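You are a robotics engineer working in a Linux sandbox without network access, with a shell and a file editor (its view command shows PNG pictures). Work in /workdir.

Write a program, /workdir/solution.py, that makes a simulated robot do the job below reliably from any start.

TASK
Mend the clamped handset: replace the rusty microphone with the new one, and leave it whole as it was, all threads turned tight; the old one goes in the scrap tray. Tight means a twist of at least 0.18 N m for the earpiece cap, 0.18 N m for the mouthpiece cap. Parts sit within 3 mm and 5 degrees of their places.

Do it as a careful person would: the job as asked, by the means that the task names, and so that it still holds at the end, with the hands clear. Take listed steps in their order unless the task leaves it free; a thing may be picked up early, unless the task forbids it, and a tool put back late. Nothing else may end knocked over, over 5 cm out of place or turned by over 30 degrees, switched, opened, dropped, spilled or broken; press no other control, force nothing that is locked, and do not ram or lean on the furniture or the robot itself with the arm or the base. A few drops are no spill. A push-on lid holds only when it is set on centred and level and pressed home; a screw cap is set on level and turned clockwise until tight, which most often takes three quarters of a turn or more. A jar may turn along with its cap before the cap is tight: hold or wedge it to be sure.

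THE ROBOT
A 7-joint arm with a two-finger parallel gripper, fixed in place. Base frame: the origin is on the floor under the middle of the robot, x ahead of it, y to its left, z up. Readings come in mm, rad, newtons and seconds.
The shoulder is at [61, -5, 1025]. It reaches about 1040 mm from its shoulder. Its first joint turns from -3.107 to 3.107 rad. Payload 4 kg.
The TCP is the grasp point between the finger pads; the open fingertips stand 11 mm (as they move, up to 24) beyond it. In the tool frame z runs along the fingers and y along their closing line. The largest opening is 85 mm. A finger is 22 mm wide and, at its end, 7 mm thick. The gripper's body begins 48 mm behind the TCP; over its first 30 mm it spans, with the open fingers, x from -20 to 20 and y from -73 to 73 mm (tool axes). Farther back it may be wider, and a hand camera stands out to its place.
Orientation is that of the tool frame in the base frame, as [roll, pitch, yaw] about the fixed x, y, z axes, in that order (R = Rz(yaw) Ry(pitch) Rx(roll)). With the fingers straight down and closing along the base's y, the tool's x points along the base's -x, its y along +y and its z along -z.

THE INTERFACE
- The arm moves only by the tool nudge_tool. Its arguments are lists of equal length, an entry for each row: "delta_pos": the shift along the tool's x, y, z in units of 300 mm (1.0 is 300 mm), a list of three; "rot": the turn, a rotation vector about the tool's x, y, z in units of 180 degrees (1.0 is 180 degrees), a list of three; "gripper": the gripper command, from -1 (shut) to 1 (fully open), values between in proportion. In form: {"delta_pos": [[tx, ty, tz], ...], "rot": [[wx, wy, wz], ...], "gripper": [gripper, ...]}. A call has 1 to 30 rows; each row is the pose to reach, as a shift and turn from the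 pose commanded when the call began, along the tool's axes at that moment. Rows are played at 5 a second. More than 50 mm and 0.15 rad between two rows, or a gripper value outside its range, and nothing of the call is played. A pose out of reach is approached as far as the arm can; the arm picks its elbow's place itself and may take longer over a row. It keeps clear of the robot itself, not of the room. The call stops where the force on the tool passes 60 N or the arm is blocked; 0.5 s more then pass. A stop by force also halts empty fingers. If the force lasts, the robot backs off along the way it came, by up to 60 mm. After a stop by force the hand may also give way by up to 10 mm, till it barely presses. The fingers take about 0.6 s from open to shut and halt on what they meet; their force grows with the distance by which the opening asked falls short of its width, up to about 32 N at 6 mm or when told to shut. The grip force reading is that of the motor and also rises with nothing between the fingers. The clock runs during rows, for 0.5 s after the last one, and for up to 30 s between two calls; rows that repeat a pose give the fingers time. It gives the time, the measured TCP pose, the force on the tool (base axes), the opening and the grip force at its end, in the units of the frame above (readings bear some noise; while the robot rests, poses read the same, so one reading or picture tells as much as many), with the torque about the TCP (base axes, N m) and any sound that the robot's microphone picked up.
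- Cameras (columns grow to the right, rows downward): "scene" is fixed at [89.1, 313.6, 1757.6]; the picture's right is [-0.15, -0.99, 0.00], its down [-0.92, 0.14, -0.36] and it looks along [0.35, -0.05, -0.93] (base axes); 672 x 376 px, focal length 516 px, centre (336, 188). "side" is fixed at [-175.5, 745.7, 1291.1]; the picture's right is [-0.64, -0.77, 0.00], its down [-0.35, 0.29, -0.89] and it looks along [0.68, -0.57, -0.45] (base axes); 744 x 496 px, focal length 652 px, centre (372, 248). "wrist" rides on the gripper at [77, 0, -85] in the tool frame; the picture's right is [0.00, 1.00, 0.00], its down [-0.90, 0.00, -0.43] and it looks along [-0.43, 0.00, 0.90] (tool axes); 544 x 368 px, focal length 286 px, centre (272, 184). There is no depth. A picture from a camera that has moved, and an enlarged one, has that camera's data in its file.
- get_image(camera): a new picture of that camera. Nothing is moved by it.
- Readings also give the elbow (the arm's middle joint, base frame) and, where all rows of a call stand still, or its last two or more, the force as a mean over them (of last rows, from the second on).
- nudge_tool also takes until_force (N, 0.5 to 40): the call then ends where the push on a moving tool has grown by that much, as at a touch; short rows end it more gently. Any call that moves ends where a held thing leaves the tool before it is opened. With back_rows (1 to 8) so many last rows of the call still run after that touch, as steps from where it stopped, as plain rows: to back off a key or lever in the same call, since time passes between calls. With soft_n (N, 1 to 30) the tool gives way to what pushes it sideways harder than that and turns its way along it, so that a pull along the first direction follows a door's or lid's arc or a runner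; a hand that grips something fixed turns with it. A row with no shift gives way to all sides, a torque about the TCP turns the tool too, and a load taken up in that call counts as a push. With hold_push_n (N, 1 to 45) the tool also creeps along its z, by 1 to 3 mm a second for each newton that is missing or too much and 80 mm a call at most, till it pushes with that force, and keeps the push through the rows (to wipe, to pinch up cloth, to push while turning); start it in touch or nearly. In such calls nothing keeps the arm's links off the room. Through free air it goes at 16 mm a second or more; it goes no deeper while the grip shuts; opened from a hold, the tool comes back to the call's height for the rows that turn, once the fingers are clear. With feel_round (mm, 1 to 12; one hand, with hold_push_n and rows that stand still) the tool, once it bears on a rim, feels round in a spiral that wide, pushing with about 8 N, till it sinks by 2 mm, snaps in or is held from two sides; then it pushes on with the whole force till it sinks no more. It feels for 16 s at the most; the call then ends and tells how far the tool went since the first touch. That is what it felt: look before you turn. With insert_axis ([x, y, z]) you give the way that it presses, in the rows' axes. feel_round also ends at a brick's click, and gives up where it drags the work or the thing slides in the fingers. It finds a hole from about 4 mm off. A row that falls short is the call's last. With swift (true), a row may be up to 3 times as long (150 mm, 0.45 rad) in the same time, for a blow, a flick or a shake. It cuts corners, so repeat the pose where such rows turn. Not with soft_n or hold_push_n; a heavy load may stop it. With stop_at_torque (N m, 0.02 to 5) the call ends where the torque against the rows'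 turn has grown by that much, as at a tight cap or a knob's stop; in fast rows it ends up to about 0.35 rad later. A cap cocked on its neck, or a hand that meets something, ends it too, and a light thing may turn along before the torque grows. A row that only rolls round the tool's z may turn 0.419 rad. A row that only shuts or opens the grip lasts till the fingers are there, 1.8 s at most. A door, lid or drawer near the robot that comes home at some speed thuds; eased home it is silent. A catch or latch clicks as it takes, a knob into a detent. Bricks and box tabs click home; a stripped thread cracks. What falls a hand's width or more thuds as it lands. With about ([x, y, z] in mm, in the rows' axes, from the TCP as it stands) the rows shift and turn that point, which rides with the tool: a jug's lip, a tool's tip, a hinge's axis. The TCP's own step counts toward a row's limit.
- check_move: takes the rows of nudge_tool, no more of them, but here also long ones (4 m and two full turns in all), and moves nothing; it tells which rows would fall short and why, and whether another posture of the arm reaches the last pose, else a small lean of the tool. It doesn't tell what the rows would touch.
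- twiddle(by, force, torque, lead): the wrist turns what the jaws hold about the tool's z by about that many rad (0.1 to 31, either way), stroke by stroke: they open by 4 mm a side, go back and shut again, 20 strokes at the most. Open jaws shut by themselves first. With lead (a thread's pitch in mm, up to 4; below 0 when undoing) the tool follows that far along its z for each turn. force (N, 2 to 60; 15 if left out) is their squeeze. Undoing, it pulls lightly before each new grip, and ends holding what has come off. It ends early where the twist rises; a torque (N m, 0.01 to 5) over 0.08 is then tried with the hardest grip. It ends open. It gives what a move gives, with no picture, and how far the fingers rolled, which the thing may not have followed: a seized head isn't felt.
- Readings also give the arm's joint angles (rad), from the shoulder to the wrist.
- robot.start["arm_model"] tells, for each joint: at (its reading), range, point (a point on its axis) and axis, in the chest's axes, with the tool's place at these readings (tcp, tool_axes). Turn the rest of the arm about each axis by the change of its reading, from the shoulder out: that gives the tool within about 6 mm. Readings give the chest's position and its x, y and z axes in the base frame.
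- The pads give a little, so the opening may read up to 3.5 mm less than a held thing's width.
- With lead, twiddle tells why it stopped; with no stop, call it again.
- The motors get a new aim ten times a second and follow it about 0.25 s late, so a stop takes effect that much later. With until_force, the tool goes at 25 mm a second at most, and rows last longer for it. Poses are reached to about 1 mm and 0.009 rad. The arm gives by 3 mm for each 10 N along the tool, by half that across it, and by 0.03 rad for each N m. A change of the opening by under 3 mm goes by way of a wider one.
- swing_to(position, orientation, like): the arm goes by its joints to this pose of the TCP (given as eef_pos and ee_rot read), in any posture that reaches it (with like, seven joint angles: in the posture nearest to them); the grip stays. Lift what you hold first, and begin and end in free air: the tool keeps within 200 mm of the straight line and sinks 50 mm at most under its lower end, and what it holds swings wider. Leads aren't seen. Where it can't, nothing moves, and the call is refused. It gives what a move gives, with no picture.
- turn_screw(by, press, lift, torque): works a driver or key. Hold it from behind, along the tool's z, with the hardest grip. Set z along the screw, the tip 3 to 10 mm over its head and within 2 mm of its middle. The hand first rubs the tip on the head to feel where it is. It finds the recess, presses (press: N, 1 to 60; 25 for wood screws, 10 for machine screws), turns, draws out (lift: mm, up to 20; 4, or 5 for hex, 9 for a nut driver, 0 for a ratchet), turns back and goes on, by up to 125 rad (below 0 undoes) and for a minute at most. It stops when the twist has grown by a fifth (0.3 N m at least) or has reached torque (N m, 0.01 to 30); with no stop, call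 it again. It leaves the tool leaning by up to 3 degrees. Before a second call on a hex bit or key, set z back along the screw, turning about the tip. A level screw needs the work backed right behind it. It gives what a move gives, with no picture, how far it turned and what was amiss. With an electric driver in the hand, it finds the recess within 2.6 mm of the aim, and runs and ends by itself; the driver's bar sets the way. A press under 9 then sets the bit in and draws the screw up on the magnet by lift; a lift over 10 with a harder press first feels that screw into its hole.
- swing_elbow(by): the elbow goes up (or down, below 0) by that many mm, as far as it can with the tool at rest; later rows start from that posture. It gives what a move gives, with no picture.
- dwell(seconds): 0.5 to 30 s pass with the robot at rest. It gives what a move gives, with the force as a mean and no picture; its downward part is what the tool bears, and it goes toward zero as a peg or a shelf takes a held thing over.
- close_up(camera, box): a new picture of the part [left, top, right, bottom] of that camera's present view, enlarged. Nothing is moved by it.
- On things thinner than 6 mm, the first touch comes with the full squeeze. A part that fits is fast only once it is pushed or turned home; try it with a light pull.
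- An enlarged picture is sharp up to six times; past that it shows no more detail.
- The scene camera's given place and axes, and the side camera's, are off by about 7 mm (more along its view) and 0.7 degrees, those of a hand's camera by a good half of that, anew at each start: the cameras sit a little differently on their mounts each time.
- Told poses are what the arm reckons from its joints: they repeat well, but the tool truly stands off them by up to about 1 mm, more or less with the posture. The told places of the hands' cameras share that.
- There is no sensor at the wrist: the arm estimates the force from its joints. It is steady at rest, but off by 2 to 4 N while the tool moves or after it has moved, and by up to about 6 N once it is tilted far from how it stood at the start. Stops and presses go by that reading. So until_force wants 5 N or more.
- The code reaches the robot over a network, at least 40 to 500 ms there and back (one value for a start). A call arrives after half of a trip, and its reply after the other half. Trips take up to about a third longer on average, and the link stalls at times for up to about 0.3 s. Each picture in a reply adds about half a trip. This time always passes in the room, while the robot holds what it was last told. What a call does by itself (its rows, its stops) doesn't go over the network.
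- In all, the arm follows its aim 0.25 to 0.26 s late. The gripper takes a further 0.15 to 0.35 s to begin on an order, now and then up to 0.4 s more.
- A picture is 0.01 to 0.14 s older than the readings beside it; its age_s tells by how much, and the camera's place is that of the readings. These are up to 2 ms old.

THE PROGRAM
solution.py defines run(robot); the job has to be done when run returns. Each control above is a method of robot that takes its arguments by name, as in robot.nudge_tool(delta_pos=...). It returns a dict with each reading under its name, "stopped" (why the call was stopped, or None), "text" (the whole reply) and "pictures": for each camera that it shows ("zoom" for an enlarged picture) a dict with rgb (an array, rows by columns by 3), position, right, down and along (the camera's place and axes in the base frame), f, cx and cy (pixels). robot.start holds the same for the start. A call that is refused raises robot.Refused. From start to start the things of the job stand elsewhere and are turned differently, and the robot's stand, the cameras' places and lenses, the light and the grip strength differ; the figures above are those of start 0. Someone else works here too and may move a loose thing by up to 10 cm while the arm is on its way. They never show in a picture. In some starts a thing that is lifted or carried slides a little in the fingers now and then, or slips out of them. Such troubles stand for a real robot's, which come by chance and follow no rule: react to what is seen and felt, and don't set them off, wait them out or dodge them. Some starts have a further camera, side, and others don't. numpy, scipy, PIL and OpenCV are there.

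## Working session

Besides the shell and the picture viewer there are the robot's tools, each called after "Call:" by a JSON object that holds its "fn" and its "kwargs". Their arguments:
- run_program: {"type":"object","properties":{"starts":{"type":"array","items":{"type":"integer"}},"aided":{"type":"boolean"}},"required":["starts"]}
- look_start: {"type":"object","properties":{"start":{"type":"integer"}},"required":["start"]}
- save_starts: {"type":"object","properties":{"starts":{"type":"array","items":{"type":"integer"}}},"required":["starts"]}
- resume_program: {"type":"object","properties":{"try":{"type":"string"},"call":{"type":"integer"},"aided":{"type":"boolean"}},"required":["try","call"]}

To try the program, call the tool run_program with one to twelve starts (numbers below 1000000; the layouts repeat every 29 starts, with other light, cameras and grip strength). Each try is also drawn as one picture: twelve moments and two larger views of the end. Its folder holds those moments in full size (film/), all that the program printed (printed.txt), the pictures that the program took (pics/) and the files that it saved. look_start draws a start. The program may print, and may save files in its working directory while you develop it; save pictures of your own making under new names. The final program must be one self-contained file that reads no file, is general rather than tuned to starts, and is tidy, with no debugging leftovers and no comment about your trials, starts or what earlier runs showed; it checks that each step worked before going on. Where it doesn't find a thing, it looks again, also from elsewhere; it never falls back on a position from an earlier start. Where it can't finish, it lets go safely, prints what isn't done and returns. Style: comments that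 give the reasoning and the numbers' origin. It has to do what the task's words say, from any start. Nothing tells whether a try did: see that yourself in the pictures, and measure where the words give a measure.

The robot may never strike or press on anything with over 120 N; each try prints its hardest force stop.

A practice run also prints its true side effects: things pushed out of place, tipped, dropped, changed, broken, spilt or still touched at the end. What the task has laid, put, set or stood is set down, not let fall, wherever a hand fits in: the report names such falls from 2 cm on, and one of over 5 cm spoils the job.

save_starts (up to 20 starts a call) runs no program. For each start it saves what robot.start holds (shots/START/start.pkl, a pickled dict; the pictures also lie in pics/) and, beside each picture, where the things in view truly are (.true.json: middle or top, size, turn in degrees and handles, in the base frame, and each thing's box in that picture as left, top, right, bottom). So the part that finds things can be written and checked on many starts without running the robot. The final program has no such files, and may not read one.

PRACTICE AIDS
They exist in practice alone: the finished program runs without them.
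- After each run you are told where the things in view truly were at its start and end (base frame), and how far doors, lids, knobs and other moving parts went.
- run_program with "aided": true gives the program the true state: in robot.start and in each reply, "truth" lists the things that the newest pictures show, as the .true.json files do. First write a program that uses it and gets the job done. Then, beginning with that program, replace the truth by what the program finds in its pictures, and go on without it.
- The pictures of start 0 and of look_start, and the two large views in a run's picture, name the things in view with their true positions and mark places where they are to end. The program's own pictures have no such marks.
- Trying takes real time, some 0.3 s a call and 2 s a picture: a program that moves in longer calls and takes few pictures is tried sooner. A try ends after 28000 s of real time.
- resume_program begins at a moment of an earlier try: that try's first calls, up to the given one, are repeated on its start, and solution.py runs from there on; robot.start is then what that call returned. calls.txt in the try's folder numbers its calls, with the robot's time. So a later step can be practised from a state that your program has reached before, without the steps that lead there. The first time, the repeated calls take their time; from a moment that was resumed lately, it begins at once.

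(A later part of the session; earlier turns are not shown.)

View /workdir/v/m0.png

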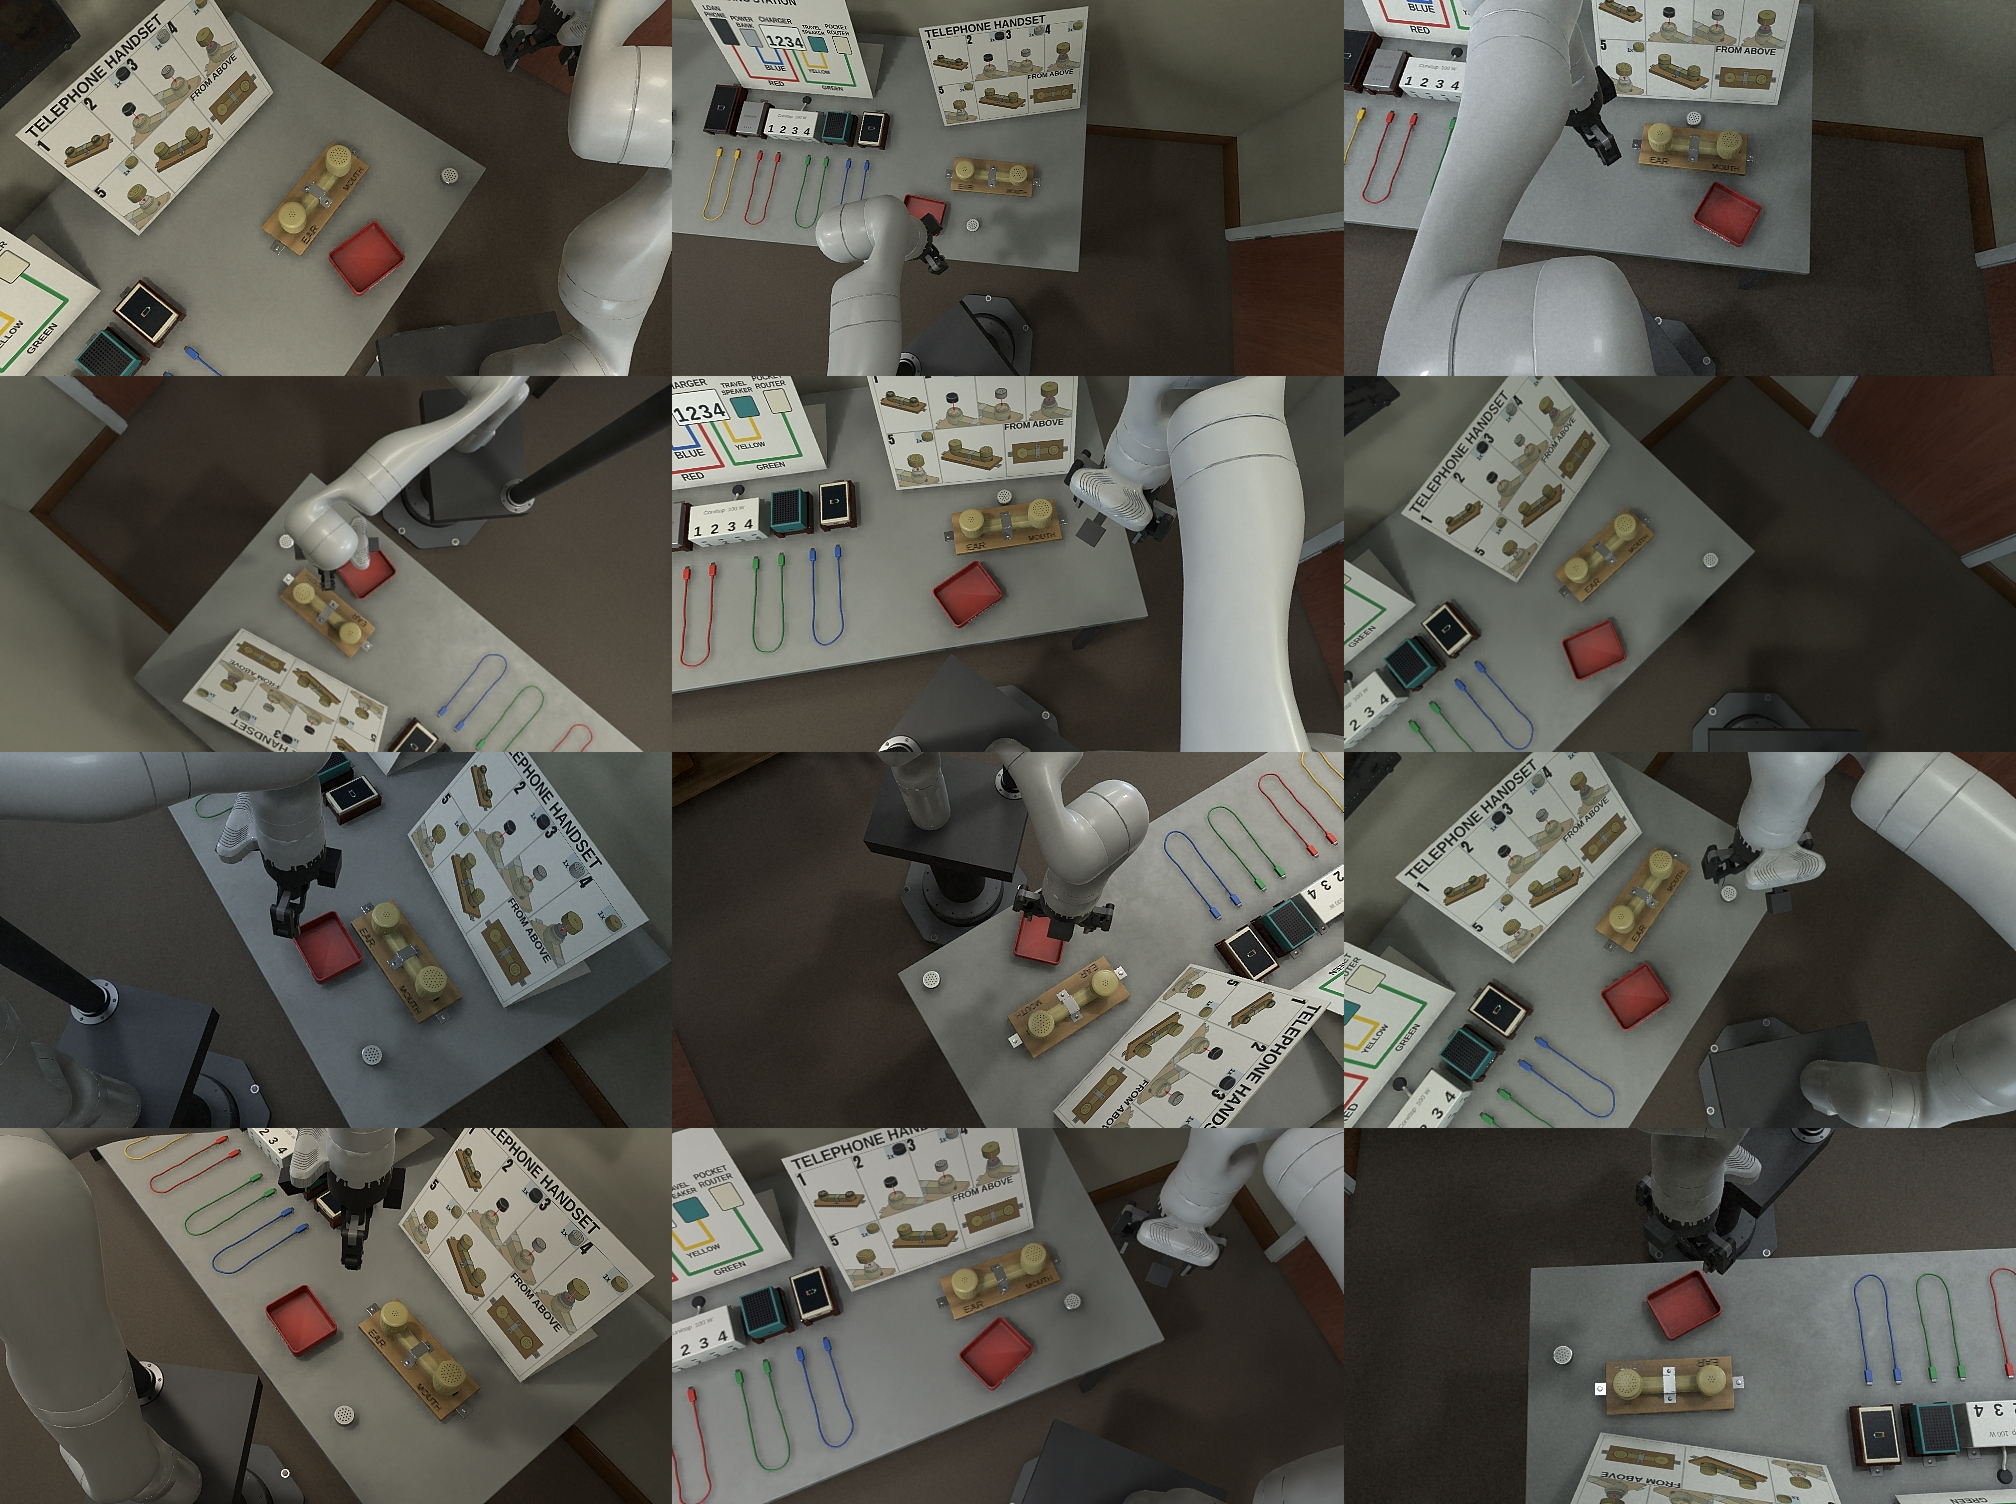

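```bash
cd /workdir; cat > tools/lib0.py <<'E'
import numpy as np, cv2, pickle
from scipy.spatial.transform import Rotation as Rot

def down(yaw):
    return Rot.from_euler('xyz',[np.pi,0,yaw])

class Arm:
    def __init__(s, robot):
        s.robot=robot; s.r=robot.start; s.grip=1.0; s.n=0
    @property
    def p(s): return np.array(s.r['eef_pos'],float)
    @property
    def R(s): return Rot.from_euler('xyz',s.r['ee_rot'])
    def log(s,tag):
        r=s.r
        print(tag,'t',r['time'],'p',r['eef_pos'],'rot',r['ee_rot'],'F',r['force'],'T',r['torque'],'w',r['gripper_width'],'g',r['grasp_force'],'j',r['joint angles'],'stop',r['stopped'])
    def move(s,p=None,R=None,grip=None,step=40,astep=0.14,hold=0,tag='move',**kw):
        p0,R0=s.p,s.R
        p=p0 if p is None else np.array(p,float); R=R0 if R is None else R
        if grip is not None: s.grip=grip
        d=R0.inv().apply(p-p0); w=(R0.inv()*R).as_rotvec()
        n=int(max(1,np.ceil(np.linalg.norm(d)/step),np.ceil(np.linalg.norm(w)/astep)))
        n=min(n,30-hold)
        fr=[(i+1)/n for i in range(n)]+[1]*hold
        s.r=s.robot.nudge_tool(delta_pos=[list(d*f/300) for f in fr],rot=[list(w*f/np.pi) for f in fr],gripper=[s.grip]*len(fr),**kw)
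        s.log(tag)
        return s.r
    def keep(s,name,r=None):
        r=r or s.r
        pickle.dump(r,open(name+'.pkl','wb'))
    def pic(s,cam,name=None):
        r=s.robot.get_image(camera=cam)
        if name: s.keep(name,r)
        return r
def proj(c,P):
    d=np.asarray(P,float)-c['position']
    z=d@c['along']
    return np.stack([c['cx']+c['f']*(d@c['right'])/z, c['cy']+c['f']*(d@c['down'])/z],-1)
def thing(r,name):
    for t in r['truth']:
        if t['name']==name and 'centre' in t: return t
E
cat > /tmp/body.py <<'E'
def run(robot):
    a=Arm(robot)
    print(robot.start['truth'])
    r=robot.close_up(camera='scene',box=[0,0,290,250]); print(r['text']); print(r.keys()); print({k:v for k,v in r['pictures']['zoom'].items() if k!='rgb'}, r['pictures']['zoom']['rgb'].shape)
    r=robot.close_up(camera='scene',box=[80,40,200,160])
    r=robot.close_up(camera='scene',box=[150,0,270,120])
    r=robot.close_up(camera='scene',box=[80,120,220,240])
    r=robot.close_up(camera='scene',box=[255,135,385,265])
    r=robot.close_up(camera='side',box=[270,250,400,410])
    r=robot.close_up(camera='side',box=[440,250,500,300])
    r=robot.close_up(camera='side',box=[390,310,500,410])
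    m=np.array([513,237,817.])
    yaw=np.pi+np.pi/4
    a.move([500,150,1037],down(yaw)); print(a.r['text']); print(a.r['pictures'].keys())
    a.move(m+[0,0,120],down(yaw))
    a.move(m+[0,0,50],down(yaw))
    r=robot.close_up(camera='wrist',box=[172,84,372,284]); print(r['text']);print({k:v for k,v in r['pictures']['zoom'].items() if k!='rgb'}, r['pictures']['zoom']['rgb'].shape)
    a.move(m+[0,0,120],down(yaw))
    a.move([462,10,900],down(yaw))
    a.move([462,10,800],down(yaw))
    r=robot.close_up(camera='wrist',box=[172,84,372,284])
    a.move([462,10,900],down(yaw))
E
cat tools/lib0.py /tmp/body.py > solution.py
```

```text
(no output)
```

Call:
{"fn": "run_program", "kwargs": {"starts": [0], "aided": true}}

```text
start 0: the program ran to its end; ended at 13 s after 17 calls; force stops 0; side effects: none; picture: runs/003_start0/film.png
truly, at the start (base frame, mm): new microphone middle [462.0, 10.0, 749.0], turned 10.0 degrees; earpiece cap middle [407.0, 343.0, 802.0], turned -45.0 degrees; mouthpiece cap middle [513.0, 237.0, 803.0], turned -45.0 degrees; scrap tray top [315.0, 212.0, 744.0], turned 118.0 degrees
truly, at the end (base frame, mm): new microphone middle [462.0, 10.0, 749.0], turned 10.0 degrees; earpiece cap middle [407.0, 343.0, 802.0], turned -45.0 degrees; mouthpiece cap middle [513.0, 237.0, 803.0], turned -45.0 degrees; scrap tray top [315.0, 212.0, 744.0], turned 118.0 degrees; scrap tray middle [315.0, 212.0, 755.0], turned -62.0 degrees
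p_z': [790.0, 817.0]}, {'name': 'scrap tray', 'top': [315.0, 212.0, 744.0], 'size': [110.0, 90.0], 'yaw': 118.0}]
1.50 times; it has an f, cx and cy of its own
dict_keys(['stopped', 'text', '1.50 times; it has an f, cx and cy of its own', 'truth', 'pictures'])
{'position': array([  89.1,  313.6, 1757.6]), 'right': array([-0.1507, -0.9886,  0.    ]), 'down': array([-0.9231,  0.1407, -0.358 ]), 'along': array([ 0.3539, -0.0539, -0.9337]), 'f': 776.9, 'cx': 505.3, 'cy': 282.8, 'age_s': 0.04} (376, 672, 3)
move t 4.3 p [499.4, 150.5, 1037.2] rot [-3.138, 0.0, -2.358] F [-1.2, -0.2, 0.8] T [0.05, -0.29, -0.11] w 85.3 g 0.1 j [0.651, 0.4, 0.489, 1.421, -0.183, 1.367, -2.519] stop None
time: 4.3
eef_pos: [499.4, 150.5, 1037.2]
ee_rot: [-3.138, 0.0, -2.358]
force: [-1.2, -0.2, 0.8]
torque: [0.05, -0.29, -0.11]
gripper_width: 85.3
grasp_force: 0.1
joint angles: [0.651, 0.4, 0.489, 1.421, -0.183, 1.367, -2.519]
elbow: [196.0, 96.0, 1411.1]
joints allow a turn about the tool's z of: [1.222, -6.283]
chest position: [-0.1, -0.0, 1024.7]
chest axes: [[1.0, 0.0, 0.0], [0.0, 1.0, 0.0], [0.0, 0.0, 1.0]]
dict_keys([])
move t 5.8 p [513.6, 236.4, 936.6] rot [3.138, -0.001, -2.351] F [-1.7, -0.8, 1.5] T [-0.02, -0.27, -0.07] w 85.3 g 0.0 j [0.738, 0.59, 0.435, 1.449, -0.262, 1.162, -2.615] stop None
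move t 6.9 p [513.2, 237.6, 867.9] rot [-3.142, -0.004, -2.36] F [-2.1, -0.2, -1.3] T [0.11, -0.24, 0.02] w 85.3 g 0.1 j [0.733, 0.674, 0.415, 1.545, -0.304, 0.991, -2.592] stop None
1.84 times; it has an f, cx and cy of its own
{'position': array([458.5, 183.5, 952.7]), 'right': array([-7.048e-01,  7.094e-01,  6.000e-04]), 'down': array([0.6417, 0.6373, 0.4266]), 'along': array([ 0.3022,  0.301 , -0.9045]), 'f': 527.2, 'cx': 272.0, 'cy': 184.0, 'age_s': 0.044} (368, 544, 3)
move t 8.3 p [512.6, 236.7, 937.3] rot [-3.138, 0.003, -2.362] F [-1.7, 0.1, -1.3] T [0.02, -0.42, -0.17] w 85.3 g 0.0 j [0.75, 0.585, 0.447, 1.459, -0.264, 1.154, -2.623] stop None
move t 10.2 p [462.0, 9.5, 898.6] rot [3.138, 0.005, -2.351] F [0.4, 1.7, 1.7] T [-0.34, -0.01, -0.08] w 85.3 g 0.1 j [0.377, 0.419, 0.49, 1.894, -0.257, 0.888, -2.108] stop None
move t 11.6 p [462.5, 9.7, 799.9] rot [-3.14, -0.003, -2.357] F [-0.1, 1.3, 1.0] T [-0.32, 0.08, -0.03] w 85.3 g 0.1 j [0.307, 0.611, 0.4, 1.995, -0.394, 0.613, -2.0] stop None
move t 13.2 p [462.2, 10.6, 900.0] rot [-3.138, 0.0, -2.356] F [-1.6, 1.9, -2.0] T [-0.26, -0.25, -0.2] w 85.3 g 0.1 j [0.382, 0.415, 0.483, 1.892, -0.241, 0.888, -2.135] stop None
```

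```bash
cd /workdir; ls -R runs/003_start0 | head -70; cat runs/003_start0/calls.txt; head -c 1500 runs/003_start0/printed.txt
cat > tools/mont.py <<'E'
import sys, numpy as np
from PIL import Image, ImageDraw
out=sys.argv[1]; cols=int(sys.argv[2]); fs=sys.argv[3:]
ims=[Image.open(f).convert('RGB') for f in fs]
w=max(i.width for i in ims); h=max(i.height for i in ims)
rows=(len(ims)+cols-1)//cols
M=Image.new('RGB',(w*cols,h*rows))
for k,i in enumerate(ims):
    M.paste(i,(k%cols*w,k//cols*h)); ImageDraw.Draw(M).text((k%cols*w+3,k//cols*h+3),fs[k].split('/')[-1],fill=(255,255,0))
M.save(out)
E
python3 tools/mont.py v/a.png 3 runs/003_start0/pics/*zoom*.png
```

```text
runs/003_start0:
calls.txt
film
film.png
pics
printed.txt
solution.py

runs/003_start0/film:
00_0s.png
01_0s.png
02_6s.png
03_6s.png
04_6s.png
05_6s.png
06_12s.png
07_12s.png
08_12s.png
09_12s.png
10_13s.png
11_13s.png

runs/003_start0/pics:
000_scene.json
000_scene.png
000_side.json
000_side.png
000_wrist.json
000_wrist.png
001_zoom.json
001_zoom.png
002_zoom.json
002_zoom.png
003_zoom.json
003_zoom.png
004_zoom.json
004_zoom.png
005_zoom.json
005_zoom.png
006_zoom.json
006_zoom.png
007_zoom.json
007_zoom.png
008_zoom.json
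008_zoom.png
013_zoom.json
013_zoom.png
018_zoom.json
018_zoom.png
1 0.2 s close_up
2 0.5 s close_up
3 0.8 s close_up
4 1.1 s close_up
5 1.4 s close_up
6 1.6 s close_up
7 1.9 s close_up
8 2.2 s close_up
9 4.3 s nudge_tool
10 5.8 s nudge_tool
11 6.9 s nudge_tool
12 7.1 s close_up
13 8.3 s nudge_tool
14 10.2 s nudge_tool
15 11.6 s nudge_tool
16 11.8 s close_up
17 13.2 s nudge_tool
[{'name': 'new microphone', 'centre': [462.0, 10.0, 749.0], 'size': [36.0, 36.0, 18.0], 'yaw': 10.0, 'tilt': 0, 'foot_top_z': [740.0, 758.0]}, {'name': 'earpiece cap', 'centre': [407.0, 343.0, 802.0], 'size': [52.0, 52.0, 24.0], 'yaw': -45.0, 'tilt': 0, 'foot_top_z': [790.0, 814.0]}, {'name': 'mouthpiece cap', 'centre': [513.0, 237.0, 803.0], 'size': [52.0, 52.0, 27.0], 'yaw': -45.0, 'tilt': 0, 'foot_top_z': [790.0, 817.0]}, {'name': 'scrap tray', 'top': [315.0, 212.0, 744.0], 'size': [110.0, 90.0], 'yaw': 118.0}]
1.50 times; it has an f, cx and cy of its own
dict_keys(['stopped', 'text', '1.50 times; it has an f, cx and cy of its own', 'truth', 'pictures'])
{'position': array([  89.1,  313.6, 1757.6]), 'right': array([-0.1507, -0.9886,  0.    ]), 'down': array([-0.9231,  0.1407, -0.358 ]), 'along': array([ 0.3539, -0.0539, -0.9337]), 'f': 776.9, 'cx': 505.3, 'cy': 282.8, 'age_s': 0.04} (376, 672, 3)
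move t 4.3 p [499.4, 150.5, 1037.2] rot [-3.138, 0.0, -2.358] F [-1.2, -0.2, 0.8] T [0.05, -0.29, -0.11] w 85.3 g 0.1 j [0.651, 0.4, 0.489, 1.421, -0.183, 1.367, -2.519] stop None
time: 4.3
eef_pos: [499.4, 150.5, 1037.2]
ee_rot: [-3.138, 0.0, -2.358]
force: [-1.2, -0.2, 0.8]
torque: [0.05, -0.29, -0.11]
gripper_width: 85.3
grasp_force: 0.1
joint angles: [0.651, 0.4, 0.489, 1.421, -0.183, 1.367, -2.519]
elbow: [196.0, 96.0, 1411.1]
joints allow a turn about the tool's z of: [1.222, -6.283]
chest position: [-0.1, -0.0, 1024.7]
chest axes: [[1.0, 0.0, 0.0], [0.0, 1.0, 0.0], [0.0, 0
```

View /workdir/v/a.png

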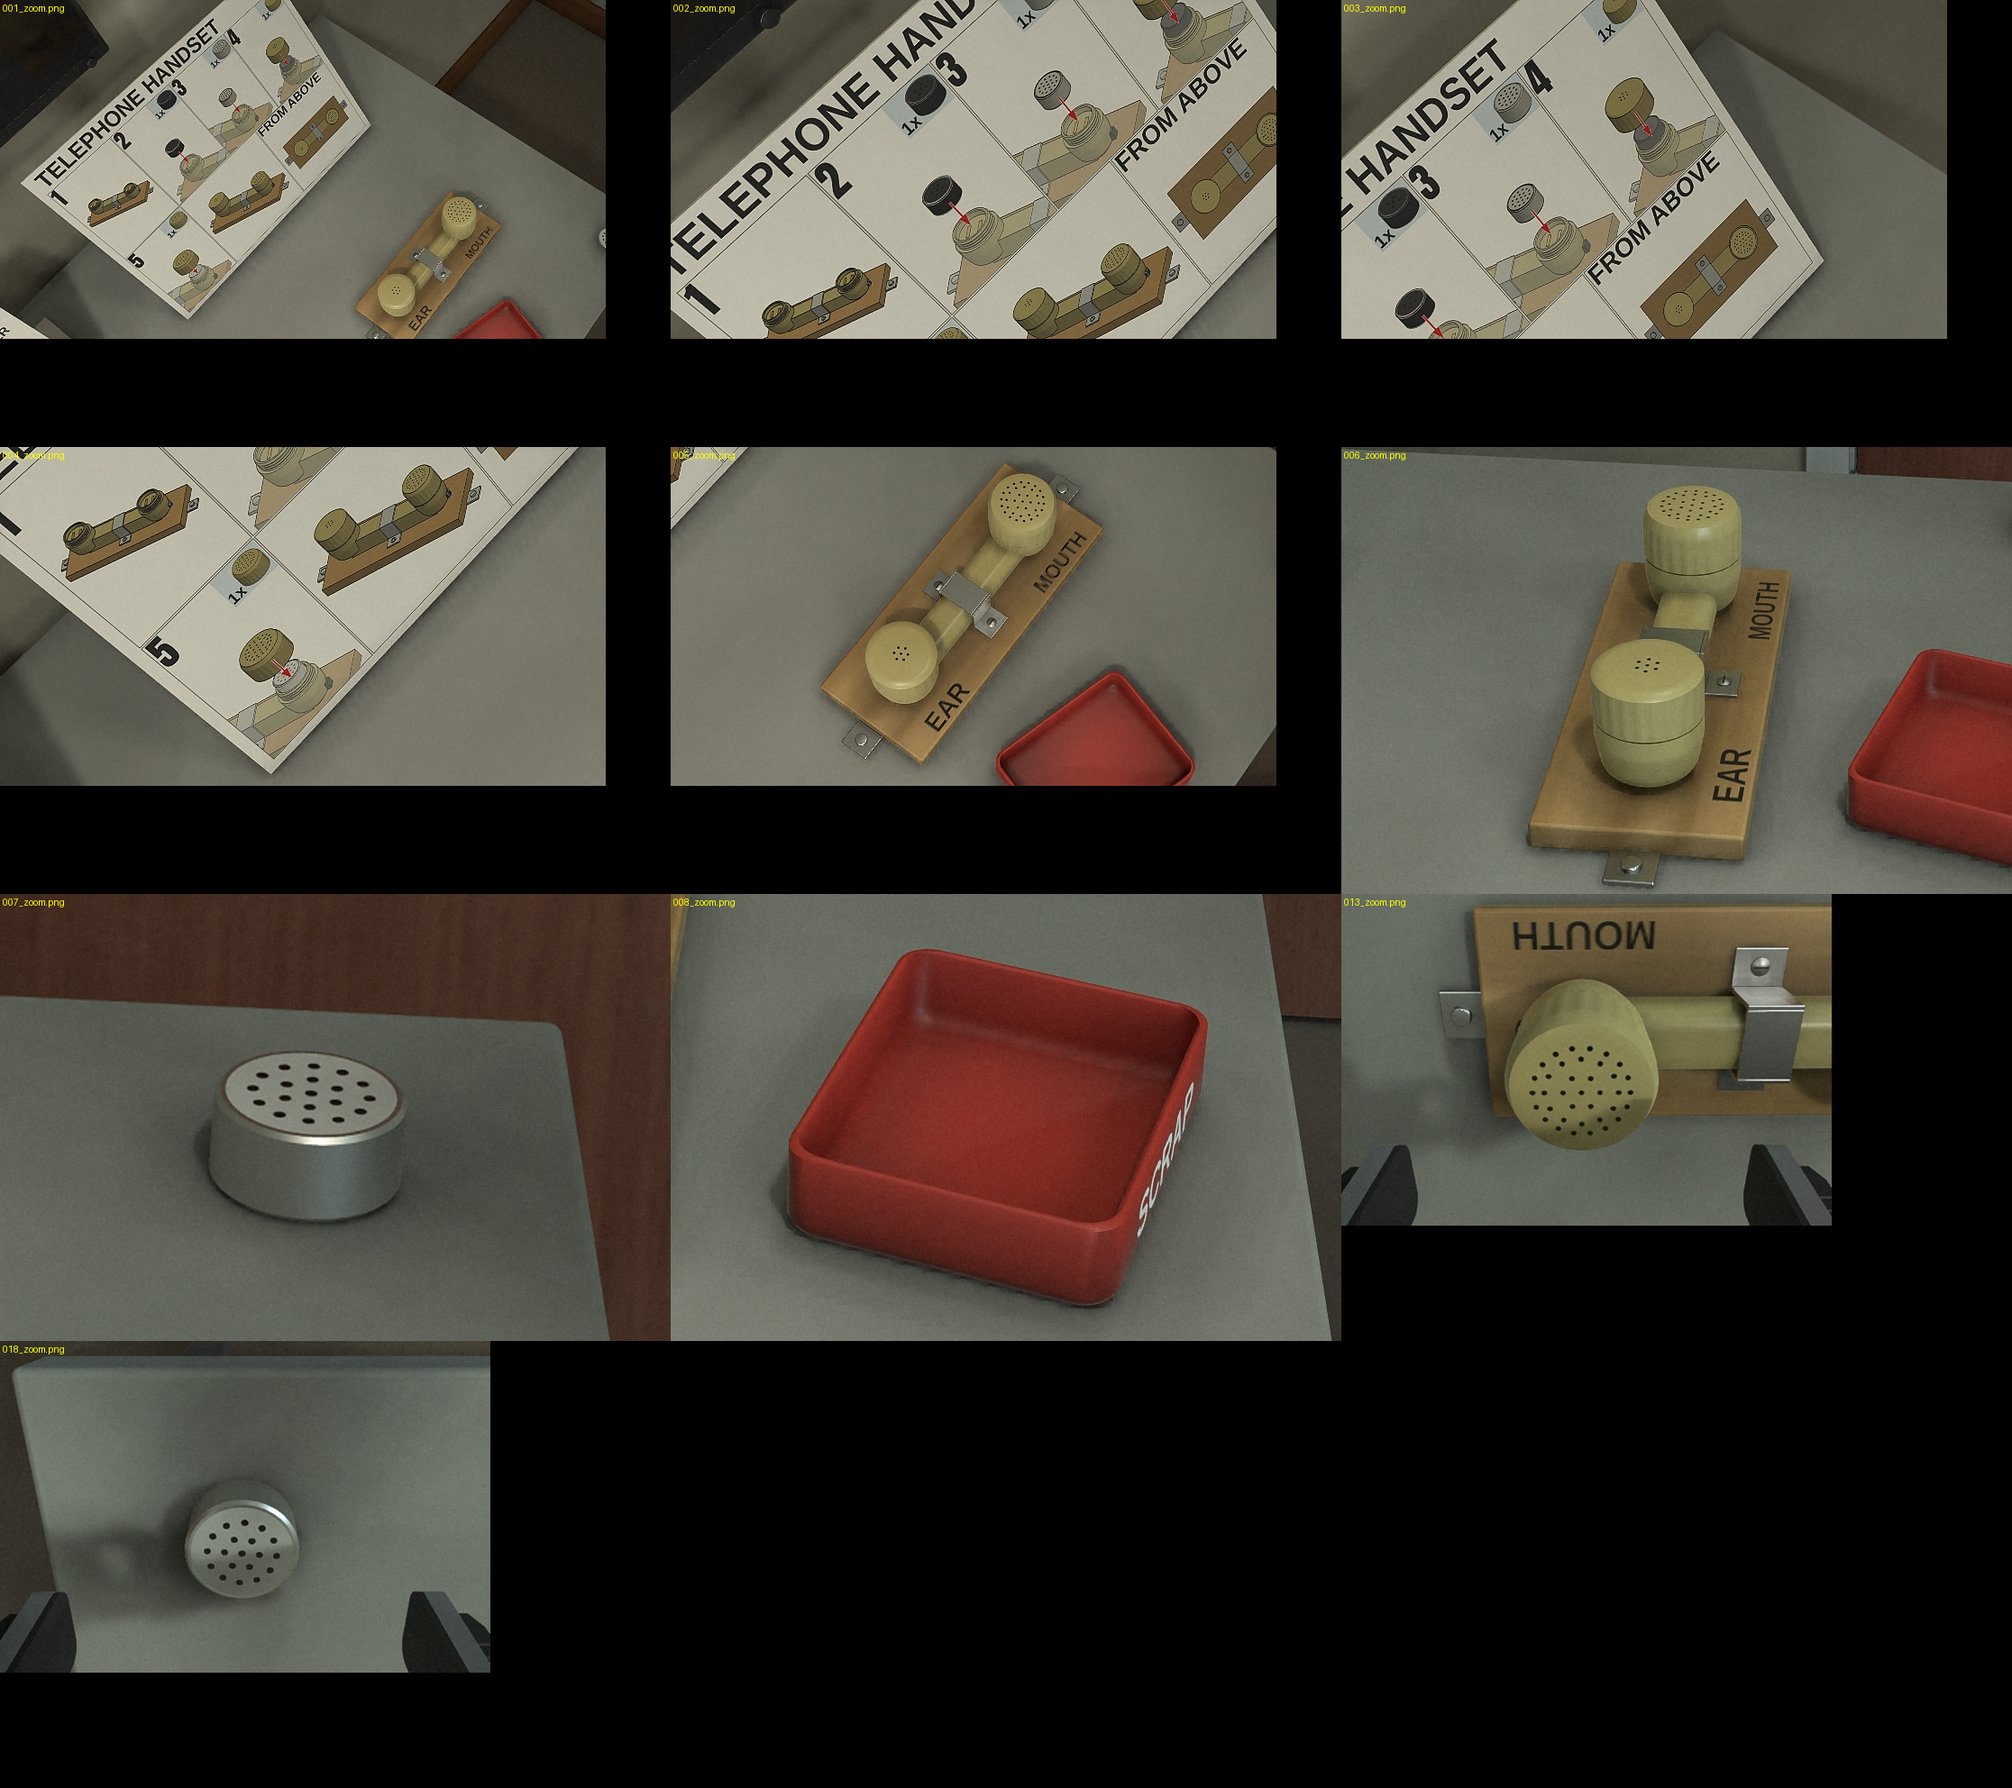

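```bash
cd /workdir; cat > /tmp/body.py <<'E'
def tr(a):
    r=a.robot.get_image(camera='side')
    print('   truth',[(t['name'],t['centre'],t.get('yaw'),t.get('tilt'),t.get('foot_top_z')) for t in r['truth'] if 'centre' in t and ('mic' in t['name'] or 'mouth' in t['name'])])
def run(robot):
    a=Arm(robot)
    m=np.array([513,237,817.])
    yaw=np.pi+np.pi/4
    a.move(m+[0,0,120],down(yaw))
    a.move(m+[0,0,30],down(yaw))
    a.move(m+[0,0,-2],down(yaw),step=15)
    a.move(m+[0,0,-2],down(yaw))
    a.move(grip=-1,hold=3,tag='grip')
    print(a.r['text'])
    robot.close_up(camera='side',box=[290,220,400,330])
    robot.get_image(camera='wrist')
    for k in range(3):
        a.r=robot.nudge_tool(delta_pos=[[0,0,0]]*3,rot=[[0,0,-0.02/np.pi]]*3,gripper=[-1]*3); a.log('small')
    for k in range(10):
        n=4
        a.r=robot.nudge_tool(delta_pos=[[0,0,-0.5*3*(i+1)/n/6.283/300] for i in range(n)],rot=[[0,0,-0.5*(i+1)/n/np.pi] for i in range(n)],gripper=[-1]*n); a.log('turn%d'%k)
        if 'sound' in a.r['text']: print(a.r['text'])
        if k%2==1: tr(a)
    robot.close_up(camera='side',box=[290,220,400,330])
    a.move(a.p+[0,0,3],step=1,until_force=8,tag='pull')
    print(a.r['text'])
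    tr(a)
E
cat tools/lib0.py /tmp/body.py > solution.py
```

```text
(no output)
```

Call:
{"fn": "run_program", "kwargs": {"starts": [0], "aided": true}}

```text
start 0: the program ran to its end; ended at 32 s after 28 calls; force stops 0; side effects: hs mouth cap is still touched; picture: runs/004_start0/film.png
truly, at the start (base frame, mm): new microphone middle [462.0, 10.0, 749.0], turned 10.0 degrees; earpiece cap middle [407.0, 343.0, 802.0], turned -45.0 degrees; mouthpiece cap middle [513.0, 237.0, 803.0], turned -45.0 degrees; scrap tray top [315.0, 212.0, 744.0], turned 118.0 degrees
truly, at the end (base frame, mm): new microphone middle [462.0, 10.0, 749.0], turned 10.0 degrees; earpiece cap middle [407.0, 343.0, 802.0], turned -45.0 degrees; mouthpiece cap middle [513.0, 237.0, 806.0], turned -115.0 degrees; scrap tray top [315.0, 212.0, 744.0], turned 118.0 degrees; scrap tray middle [315.0, 212.0, 755.0], turned -62.0 degrees; handset leaflet middle [645.0, 569.0, 873.0], turned -46.0 degrees
] w 52.5 g 32.1 j [0.384, 0.738, -0.159, 1.581, 0.143, 0.838, -0.892] stop None
   truth [('new microphone', [462.0, 10.0, 749.0], 10.0, 0, [740.0, 758.0]), ('mouthpiece cap', [513.0, 237.0, 804.0], 73.0, 0, [790.0, 818.0])]
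turn4 t 22.1 p [511.8, 236.5, 816.2] rot [3.14, 0.003, 0.206] F [-5.6, 0.9, 1.0] T [-0.5, -0.18, -0.07] w 52.5 g 31.7 j [0.307, 0.754, -0.284, 1.578, 0.26, 0.852, -0.487] stop None
turn5 t 23.6 p [512.0, 236.1, 816.4] rot [3.14, 0.005, 0.704] F [-3.1, -2.2, -0.9] T [-0.03, 0.03, 0.05] w 52.5 g 32.1 j [0.222, 0.78, -0.435, 1.574, 0.4, 0.88, -0.101] stop None
   truth [('new microphone', [462.0, 10.0, 749.0], 10.0, 0, [740.0, 758.0]), ('mouthpiece cap', [513.0, 237.0, 805.0], 131.0, 0, [791.0, 818.0])]
turn6 t 25.4 p [512.3, 236.0, 816.8] rot [3.14, 0.003, 1.206] F [-5.5, -1.1, 0.2] T [-0.27, -0.16, -0.04] w 52.5 g 32.5 j [0.154, 0.81, -0.557, 1.574, 0.511, 0.909, 0.314] stop None
turn7 t 26.9 p [512.8, 235.9, 817.1] rot [3.14, 0.002, 1.703] F [-4.7, -0.9, -1.1] T [-0.37, -0.62, -0.05] w 52.5 g 31.7 j [0.089, 0.845, -0.675, 1.573, 0.618, 0.948, 0.731] stop None
   truth [('new microphone', [462.0, 10.0, 749.0], 10.0, 0, [740.0, 758.0]), ('mouthpiece cap', [513.0, 237.0, 805.0], -172.0, 0, [791.0, 819.0])]
turn8 t 28.6 p [513.1, 236.0, 817.4] rot [3.14, 0.0, 2.202] F [-5.3, -1.0, 0.4] T [-0.17, -0.76, -0.12] w 52.5 g 31.6 j [0.026, 0.892, -0.805, 1.569, 0.73, 1.0, 1.15] stop None
turn9 t 30.2 p [513.3, 236.4, 817.6] rot [3.14, 0.0, 2.707] F [-0.1, -2.8, -1.1] T [-0.26, -0.23, -0.07] w 52.5 g 31.5 j [-0.019, 0.937, -0.909, 1.566, 0.82, 1.054, 1.59] stop None
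   truth [('new microphone', [462.0, 10.0, 749.0], 10.0, 0, [740.0, 758.0]), ('mouthpiece cap', [513.0, 237.0, 806.0], -115.0, 0, [792.0, 819.0])]
pull t 32.1 p [513.3, 236.4, 817.6] rot [3.14, 0.0, 2.709] F [1.6, -1.5, -6.7] T [-0.17, -0.26, -0.02] w 52.5 g 31.2 j [-0.019, 0.937, -0.911, 1.566, 0.82, 1.056, 1.592] stop None
time: 32.1
eef_pos: [513.3, 236.4, 817.6]
ee_rot: [3.14, 0.0, 2.709]
force: [1.6, -1.5, -6.7]
torque: [-0.17, -0.26, -0.02]
gripper_width: 52.5
grasp_force: 31.2
joint angles: [-0.019, 0.937, -0.911, 1.566, 0.82, 1.056, 1.592]
elbow: [396.0, -14.1, 1277.8]
joints allow a turn about the tool's z of: [6.109, -1.745]
chest position: [-0.0, -0.0, 1024.7]
chest axes: [[1.0, 0.0, -0.0002], [0.0, 1.0, 0.0], [0.0002, 0.0, 1.0]]
   truth [('new microphone', [462.0, 10.0, 749.0], 10.0, 0, [740.0, 758.0]), ('mouthpiece cap', [513.0, 237.0, 806.0], -115.0, 0, [792.0, 819.0])]
```

```bash
cd /workdir; d=$(ls -d runs/* | tail -1); cat $d/printed.txt | cut -c1-230; python3 tools/mont.py v/a.png 3 $d/pics/*zoom*.png $(ls $d/pics/*wrist.png | tail -1)
```

```text
move t 3.2 p [513.1, 236.1, 937.4] rot [3.14, -0.002, -2.36] F [-1.5, 1.7, -0.7] T [-0.49, -0.27, 0.04] w 85.3 g 0.1 j [0.747, 0.59, 0.447, 1.449, -0.265, 1.166, -2.62] stop None
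move t 5.2 p [512.9, 238.2, 846.9] rot [-3.136, 0.0, -2.351] F [-1.2, 1.0, 0.6] T [-0.15, -0.23, 0.03] w 85.3 g 0.0 j [0.737, 0.703, 0.412, 1.571, -0.323, 0.935, -2.567] stop None
move t 6.5 p [513.5, 236.9, 814.7] rot [3.14, 0.003, -2.36] F [-0.4, 1.1, 1.6] T [-0.29, -0.14, -0.06] w 85.3 g 0.1 j [0.717, 0.75, 0.393, 1.602, -0.356, 0.859, -2.545] stop None
move t 7.4 p [513.5, 236.9, 814.7] rot [3.14, 0.002, -2.36] F [-0.5, 1.2, 0.0] T [-0.35, -0.1, -0.11] w 85.3 g 0.1 j [0.719, 0.75, 0.393, 1.6, -0.354, 0.86, -2.546] stop None
grip t 9.7 p [513.3, 237.1, 815.1] rot [3.14, 0.004, -2.358] F [-0.1, 1.6, -0.7] T [-0.34, 0.09, 0.1] w 52.5 g 31.2 j [0.717, 0.75, 0.393, 1.6, -0.356, 0.86, -2.545] stop None
time: 9.7
eef_pos: [513.3, 237.1, 815.1]
ee_rot: [3.14, 0.004, -2.358]
force: [-0.1, 1.6, -0.7]
mean force: [-0.66, 1.39, 0.07]
torque: [-0.34, 0.09, 0.1]
gripper_width: 52.5
grasp_force: 31.2
joint angles: [0.717, 0.75, 0.393, 1.6, -0.356, 0.86, -2.545]
elbow: [281.1, 184.9, 1330.9]
joints allow a turn about the tool's z of: [1.047, -6.283]
chest position: [-0.1, -0.0, 1024.7]
chest axes: [[1.0, 0.0, 0.0], [0.0, 1.0, 0.0], [0.0, 0.0, 1.0]]
small t 11.5 p [513.3, 237.1, 815.1] rot [3.14, 0.002, -2.335] F [-0.5, 0.5, -0.1] T [-0.21, -0.17, -0.1] w 52.5 g 31.4 j [0.714, 0.749, 0.387, 1.6, -0.351, 0.86, -2.525] stop None
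small t 12.8 p [513.3, 237.1, 815.1] rot [3.14, 0.002, -2.318] F [-1.4, 1.1, 0.8] T [-0.22, -0.14, -0.08] w 52.5 g 31.9 j [0.712, 0.749, 0.382, 1.6, -0.346, 0.859, -2.512] stop None
small t 14.1 p [513.3, 237.2, 815.1] rot [3.14, 0.002, -2.295] F [-2.3, 2.3, 0.2] T [-0.41, -0.17, -0.03] w 52.5 g 31.4 j [0.709, 0.749, 0.377, 1.6, -0.34, 0.859, -2.492] stop None
turn0 t 15.6 p [512.8, 237.4, 815.5] rot [3.138, 0.004, -1.792] F [-1.2, 0.8, -0.4] T [-0.27, -0.22, -0.03] w 52.5 g 31.8 j [0.63, 0.735, 0.248, 1.595, -0.227, 0.841, -2.084] stop None
turn1 t 17.0 p [512.4, 237.5, 815.7] rot [3.138, 0.002, -1.295] F [-4.6, 0.2, -0.3] T [-0.11, -0.37, 0.1] w 52.5 g 31.9 j [0.539, 0.73, 0.098, 1.588, -0.093, 0.831, -1.698] stop None
   truth [('new microphone', [462.0, 10.0, 749.0], 10.0, 0, [740.0, 758.0]), ('mouthpiece cap', [513.0, 237.0, 804.0], 16.0, 0, [790.0, 817.0])]
turn2 t 18.8 p [512.1, 237.4, 815.8] rot [3.138, 0.004, -0.791] F [-3.2, 2.3, 0.6] T [-0.4, -0.05, -0.04] w 52.5 g 31.7 j [0.459, 0.731, -0.031, 1.585, 0.026, 0.831, -1.292] stop None
turn3 t 20.3 p [511.9, 237.0, 816.0] rot [3.138, 0.004, -0.295] F [-4.5, 0.5, -0.2] T [-0.21, -0.21, 0.06] w 52.5 g 32.1 j [0.384, 0.738, -0.159, 1.581, 0.143, 0.838, -0.892] stop None
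   truth [('new microphone', [462.0, 10.0, 749.0], 10.0, 0, [740.0, 758.0]), ('mouthpiece cap', [513.0, 237.0, 804.0], 73.0, 0, [790.0, 818.0])]
turn4 t 22.1 p [511.8, 236.5, 816.2] rot [3.14, 0.003, 0.206] F [-5.6, 0.9, 1.0] T [-0.5, -0.18, -0.07] w 52.5 g 31.7 j [0.307, 0.754, -0.284, 1.578, 0.26, 0.852, -0.487] stop None
turn5 t 23.6 p [512.0, 236.1, 816.4] rot [3.14, 0.005, 0.704] F [-3.1, -2.2, -0.9] T [-0.03, 0.03, 0.05] w 52.5 g 32.1 j [0.222, 0.78, -0.435, 1.574, 0.4, 0.88, -0.101] stop None
   truth [('new microphone', [462.0, 10.0, 749.0], 10.0, 0, [740.0, 758.0]), ('mouthpiece cap', [513.0, 237.0, 805.0], 131.0, 0, [791.0, 818.0])]
turn6 t 25.4 p [512.3, 236.0, 816.8] rot [3.14, 0.003, 1.206] F [-5.5, -1.1, 0.2] T [-0.27, -0.16, -0.04] w 52.5 g 32.5 j [0.154, 0.81, -0.557, 1.574, 0.511, 0.909, 0.314] stop None
turn7 t 26.9 p [512.8, 235.9, 817.1] rot [3.14, 0.002, 1.703] F [-4.7, -0.9, -1.1] T [-0.37, -0.62, -0.05] w 52.5 g 31.7 j [0.089, 0.845, -0.675, 1.573, 0.618, 0.948, 0.731] stop None
   truth [('new microphone', [462.0, 10.0, 749.0], 10.0, 0, [740.0, 758.0]), ('mouthpiece cap', [513.0, 237.0, 805.0], -172.0, 0, [791.0, 819.0])]
turn8 t 28.6 p [513.1, 236.0, 817.4] rot [3.14, 0.0, 2.202] F [-5.3, -1.0, 0.4] T [-0.17, -0.76, -0.12] w 52.5 g 31.6 j [0.026, 0.892, -0.805, 1.569, 0.73, 1.0, 1.15] stop None
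turn9 t 30.2 p [513.3, 236.4, 817.6] rot [3.14, 0.0, 2.707] F [-0.1, -2.8, -1.1] T [-0.26, -0.23, -0.07] w 52.5 g 31.5 j [-0.019, 0.937, -0.909, 1.566, 0.82, 1.054, 1.59] stop None
   truth [('new microphone', [462.0, 10.0, 749.0], 10.0, 0, [740.0, 758.0]), ('mouthpiece cap', [513.0, 237.0, 806.0], -115.0, 0, [792.0, 819.0])]
pull t 32.1 p [513.3, 236.4, 817.6] rot [3.14, 0.0, 2.709] F [1.6, -1.5, -6.7] T [-0.17, -0.26, -0.02] w 52.5 g 31.2 j [-0.019, 0.937, -0.911, 1.566, 0.82, 1.056, 1.592] stop None
time: 32.1
eef_pos: [513.3, 236.4, 817.6]
ee_rot: [3.14, 0.0, 2.709]
force: [1.6, -1.5, -6.7]
torque: [-0.17, -0.26, -0.02]
gripper_width: 52.5
grasp_force: 31.2
joint angles: [-0.019, 0.937, -0.911, 1.566, 0.82, 1.056, 1.592]
elbow: [396.0, -14.1, 1277.8]
joints allow a turn about the tool's z of: [6.109, -1.745]
chest position: [-0.0, -0.0, 1024.7]
chest axes: [[1.0, 0.0, -0.0002], [0.0, 1.0, 0.0], [0.0002, 0.0, 1.0]]
   truth [('new microphone', [462.0, 10.0, 749.0], 10.0, 0, [740.0, 758.0]), ('mouthpiece cap', [513.0, 237.0, 806.0], -115.0, 0, [792.0, 819.0])]
```

View /workdir/v/a.png

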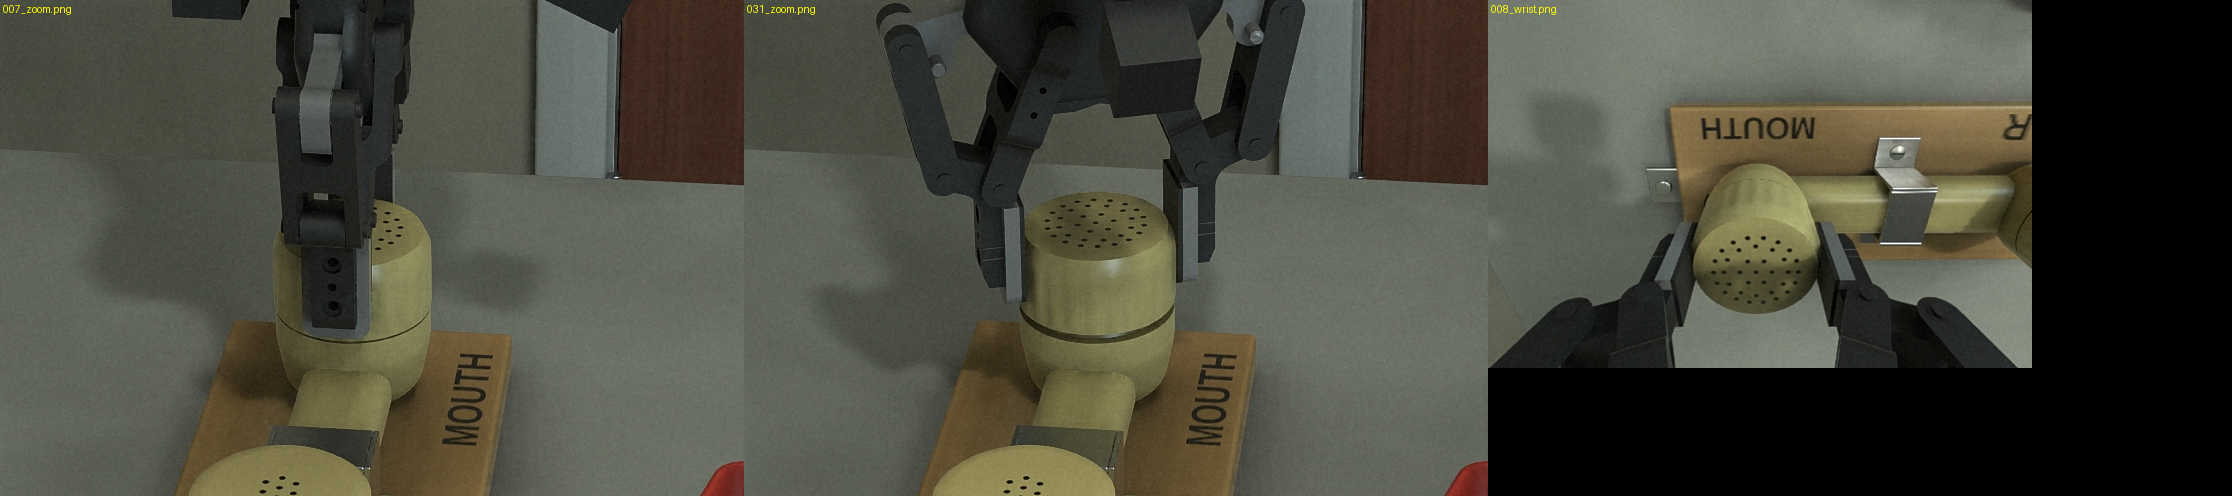

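```bash
cd /workdir; cat > /tmp/body.py <<'E'
def tr(a):
    r=a.robot.get_image(camera='side')
    print('   truth',[(t['name'],t['centre'],t.get('yaw'),t.get('tilt'),t.get('foot_top_z'),t.get('size')) for t in r['truth'] if 'centre' in t and ('mic' in t['name'] or 'mouth' in t['name'])])
def run(robot):
    a=Arm(robot)
    m=np.array([513,237,817.])
    yaw=np.pi+np.pi/4
    a.move(m+[0,0,120],down(yaw))
    a.move(m+[0,0,30],down(yaw))
    a.move(m+[0,0,-2],down(yaw),step=15)
    a.move(m+[0,0,-2],down(yaw))
    a.move(grip=-1,hold=3,tag='grip')
    a.r=robot.twiddle(by=-20,lead=-3,force=20); print(a.r['text']); print(a.r.keys())
    tr(a)
    robot.close_up(camera='side',box=[290,220,400,330])
    if a.r['gripper_width']>56: return
    a.move(a.p+[0,0,20],step=4,until_force=8,tag='pull')
    tr(a)
    robot.close_up(camera='side',box=[290,220,400,330])
    if a.r['stopped']: return
    a.move(a.p+[0,0,40])
    a.move([570,140,880],down(yaw))
    a.move([570,140,780],down(yaw))
    a.move([570,140,760],down(yaw),step=4,until_force=6,tag='set')
    tr(a)
    a.move(grip=0.8,hold=3)
    tr(a)
    a.move([570,140,880],down(yaw))
    a.move(m+[0,0,50],down(yaw))
    tr(a)
    robot.close_up(camera='side',box=[310,250,370,310])
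    robot.close_up(camera='scene',box=[315,135,365,185])
    robot.get_image(camera='wrist')
    r=robot.close_up(camera='wrist',box=[212,124,332,244])
E
cat tools/lib0.py /tmp/body.py > solution.py
```

```text
(no output)
```

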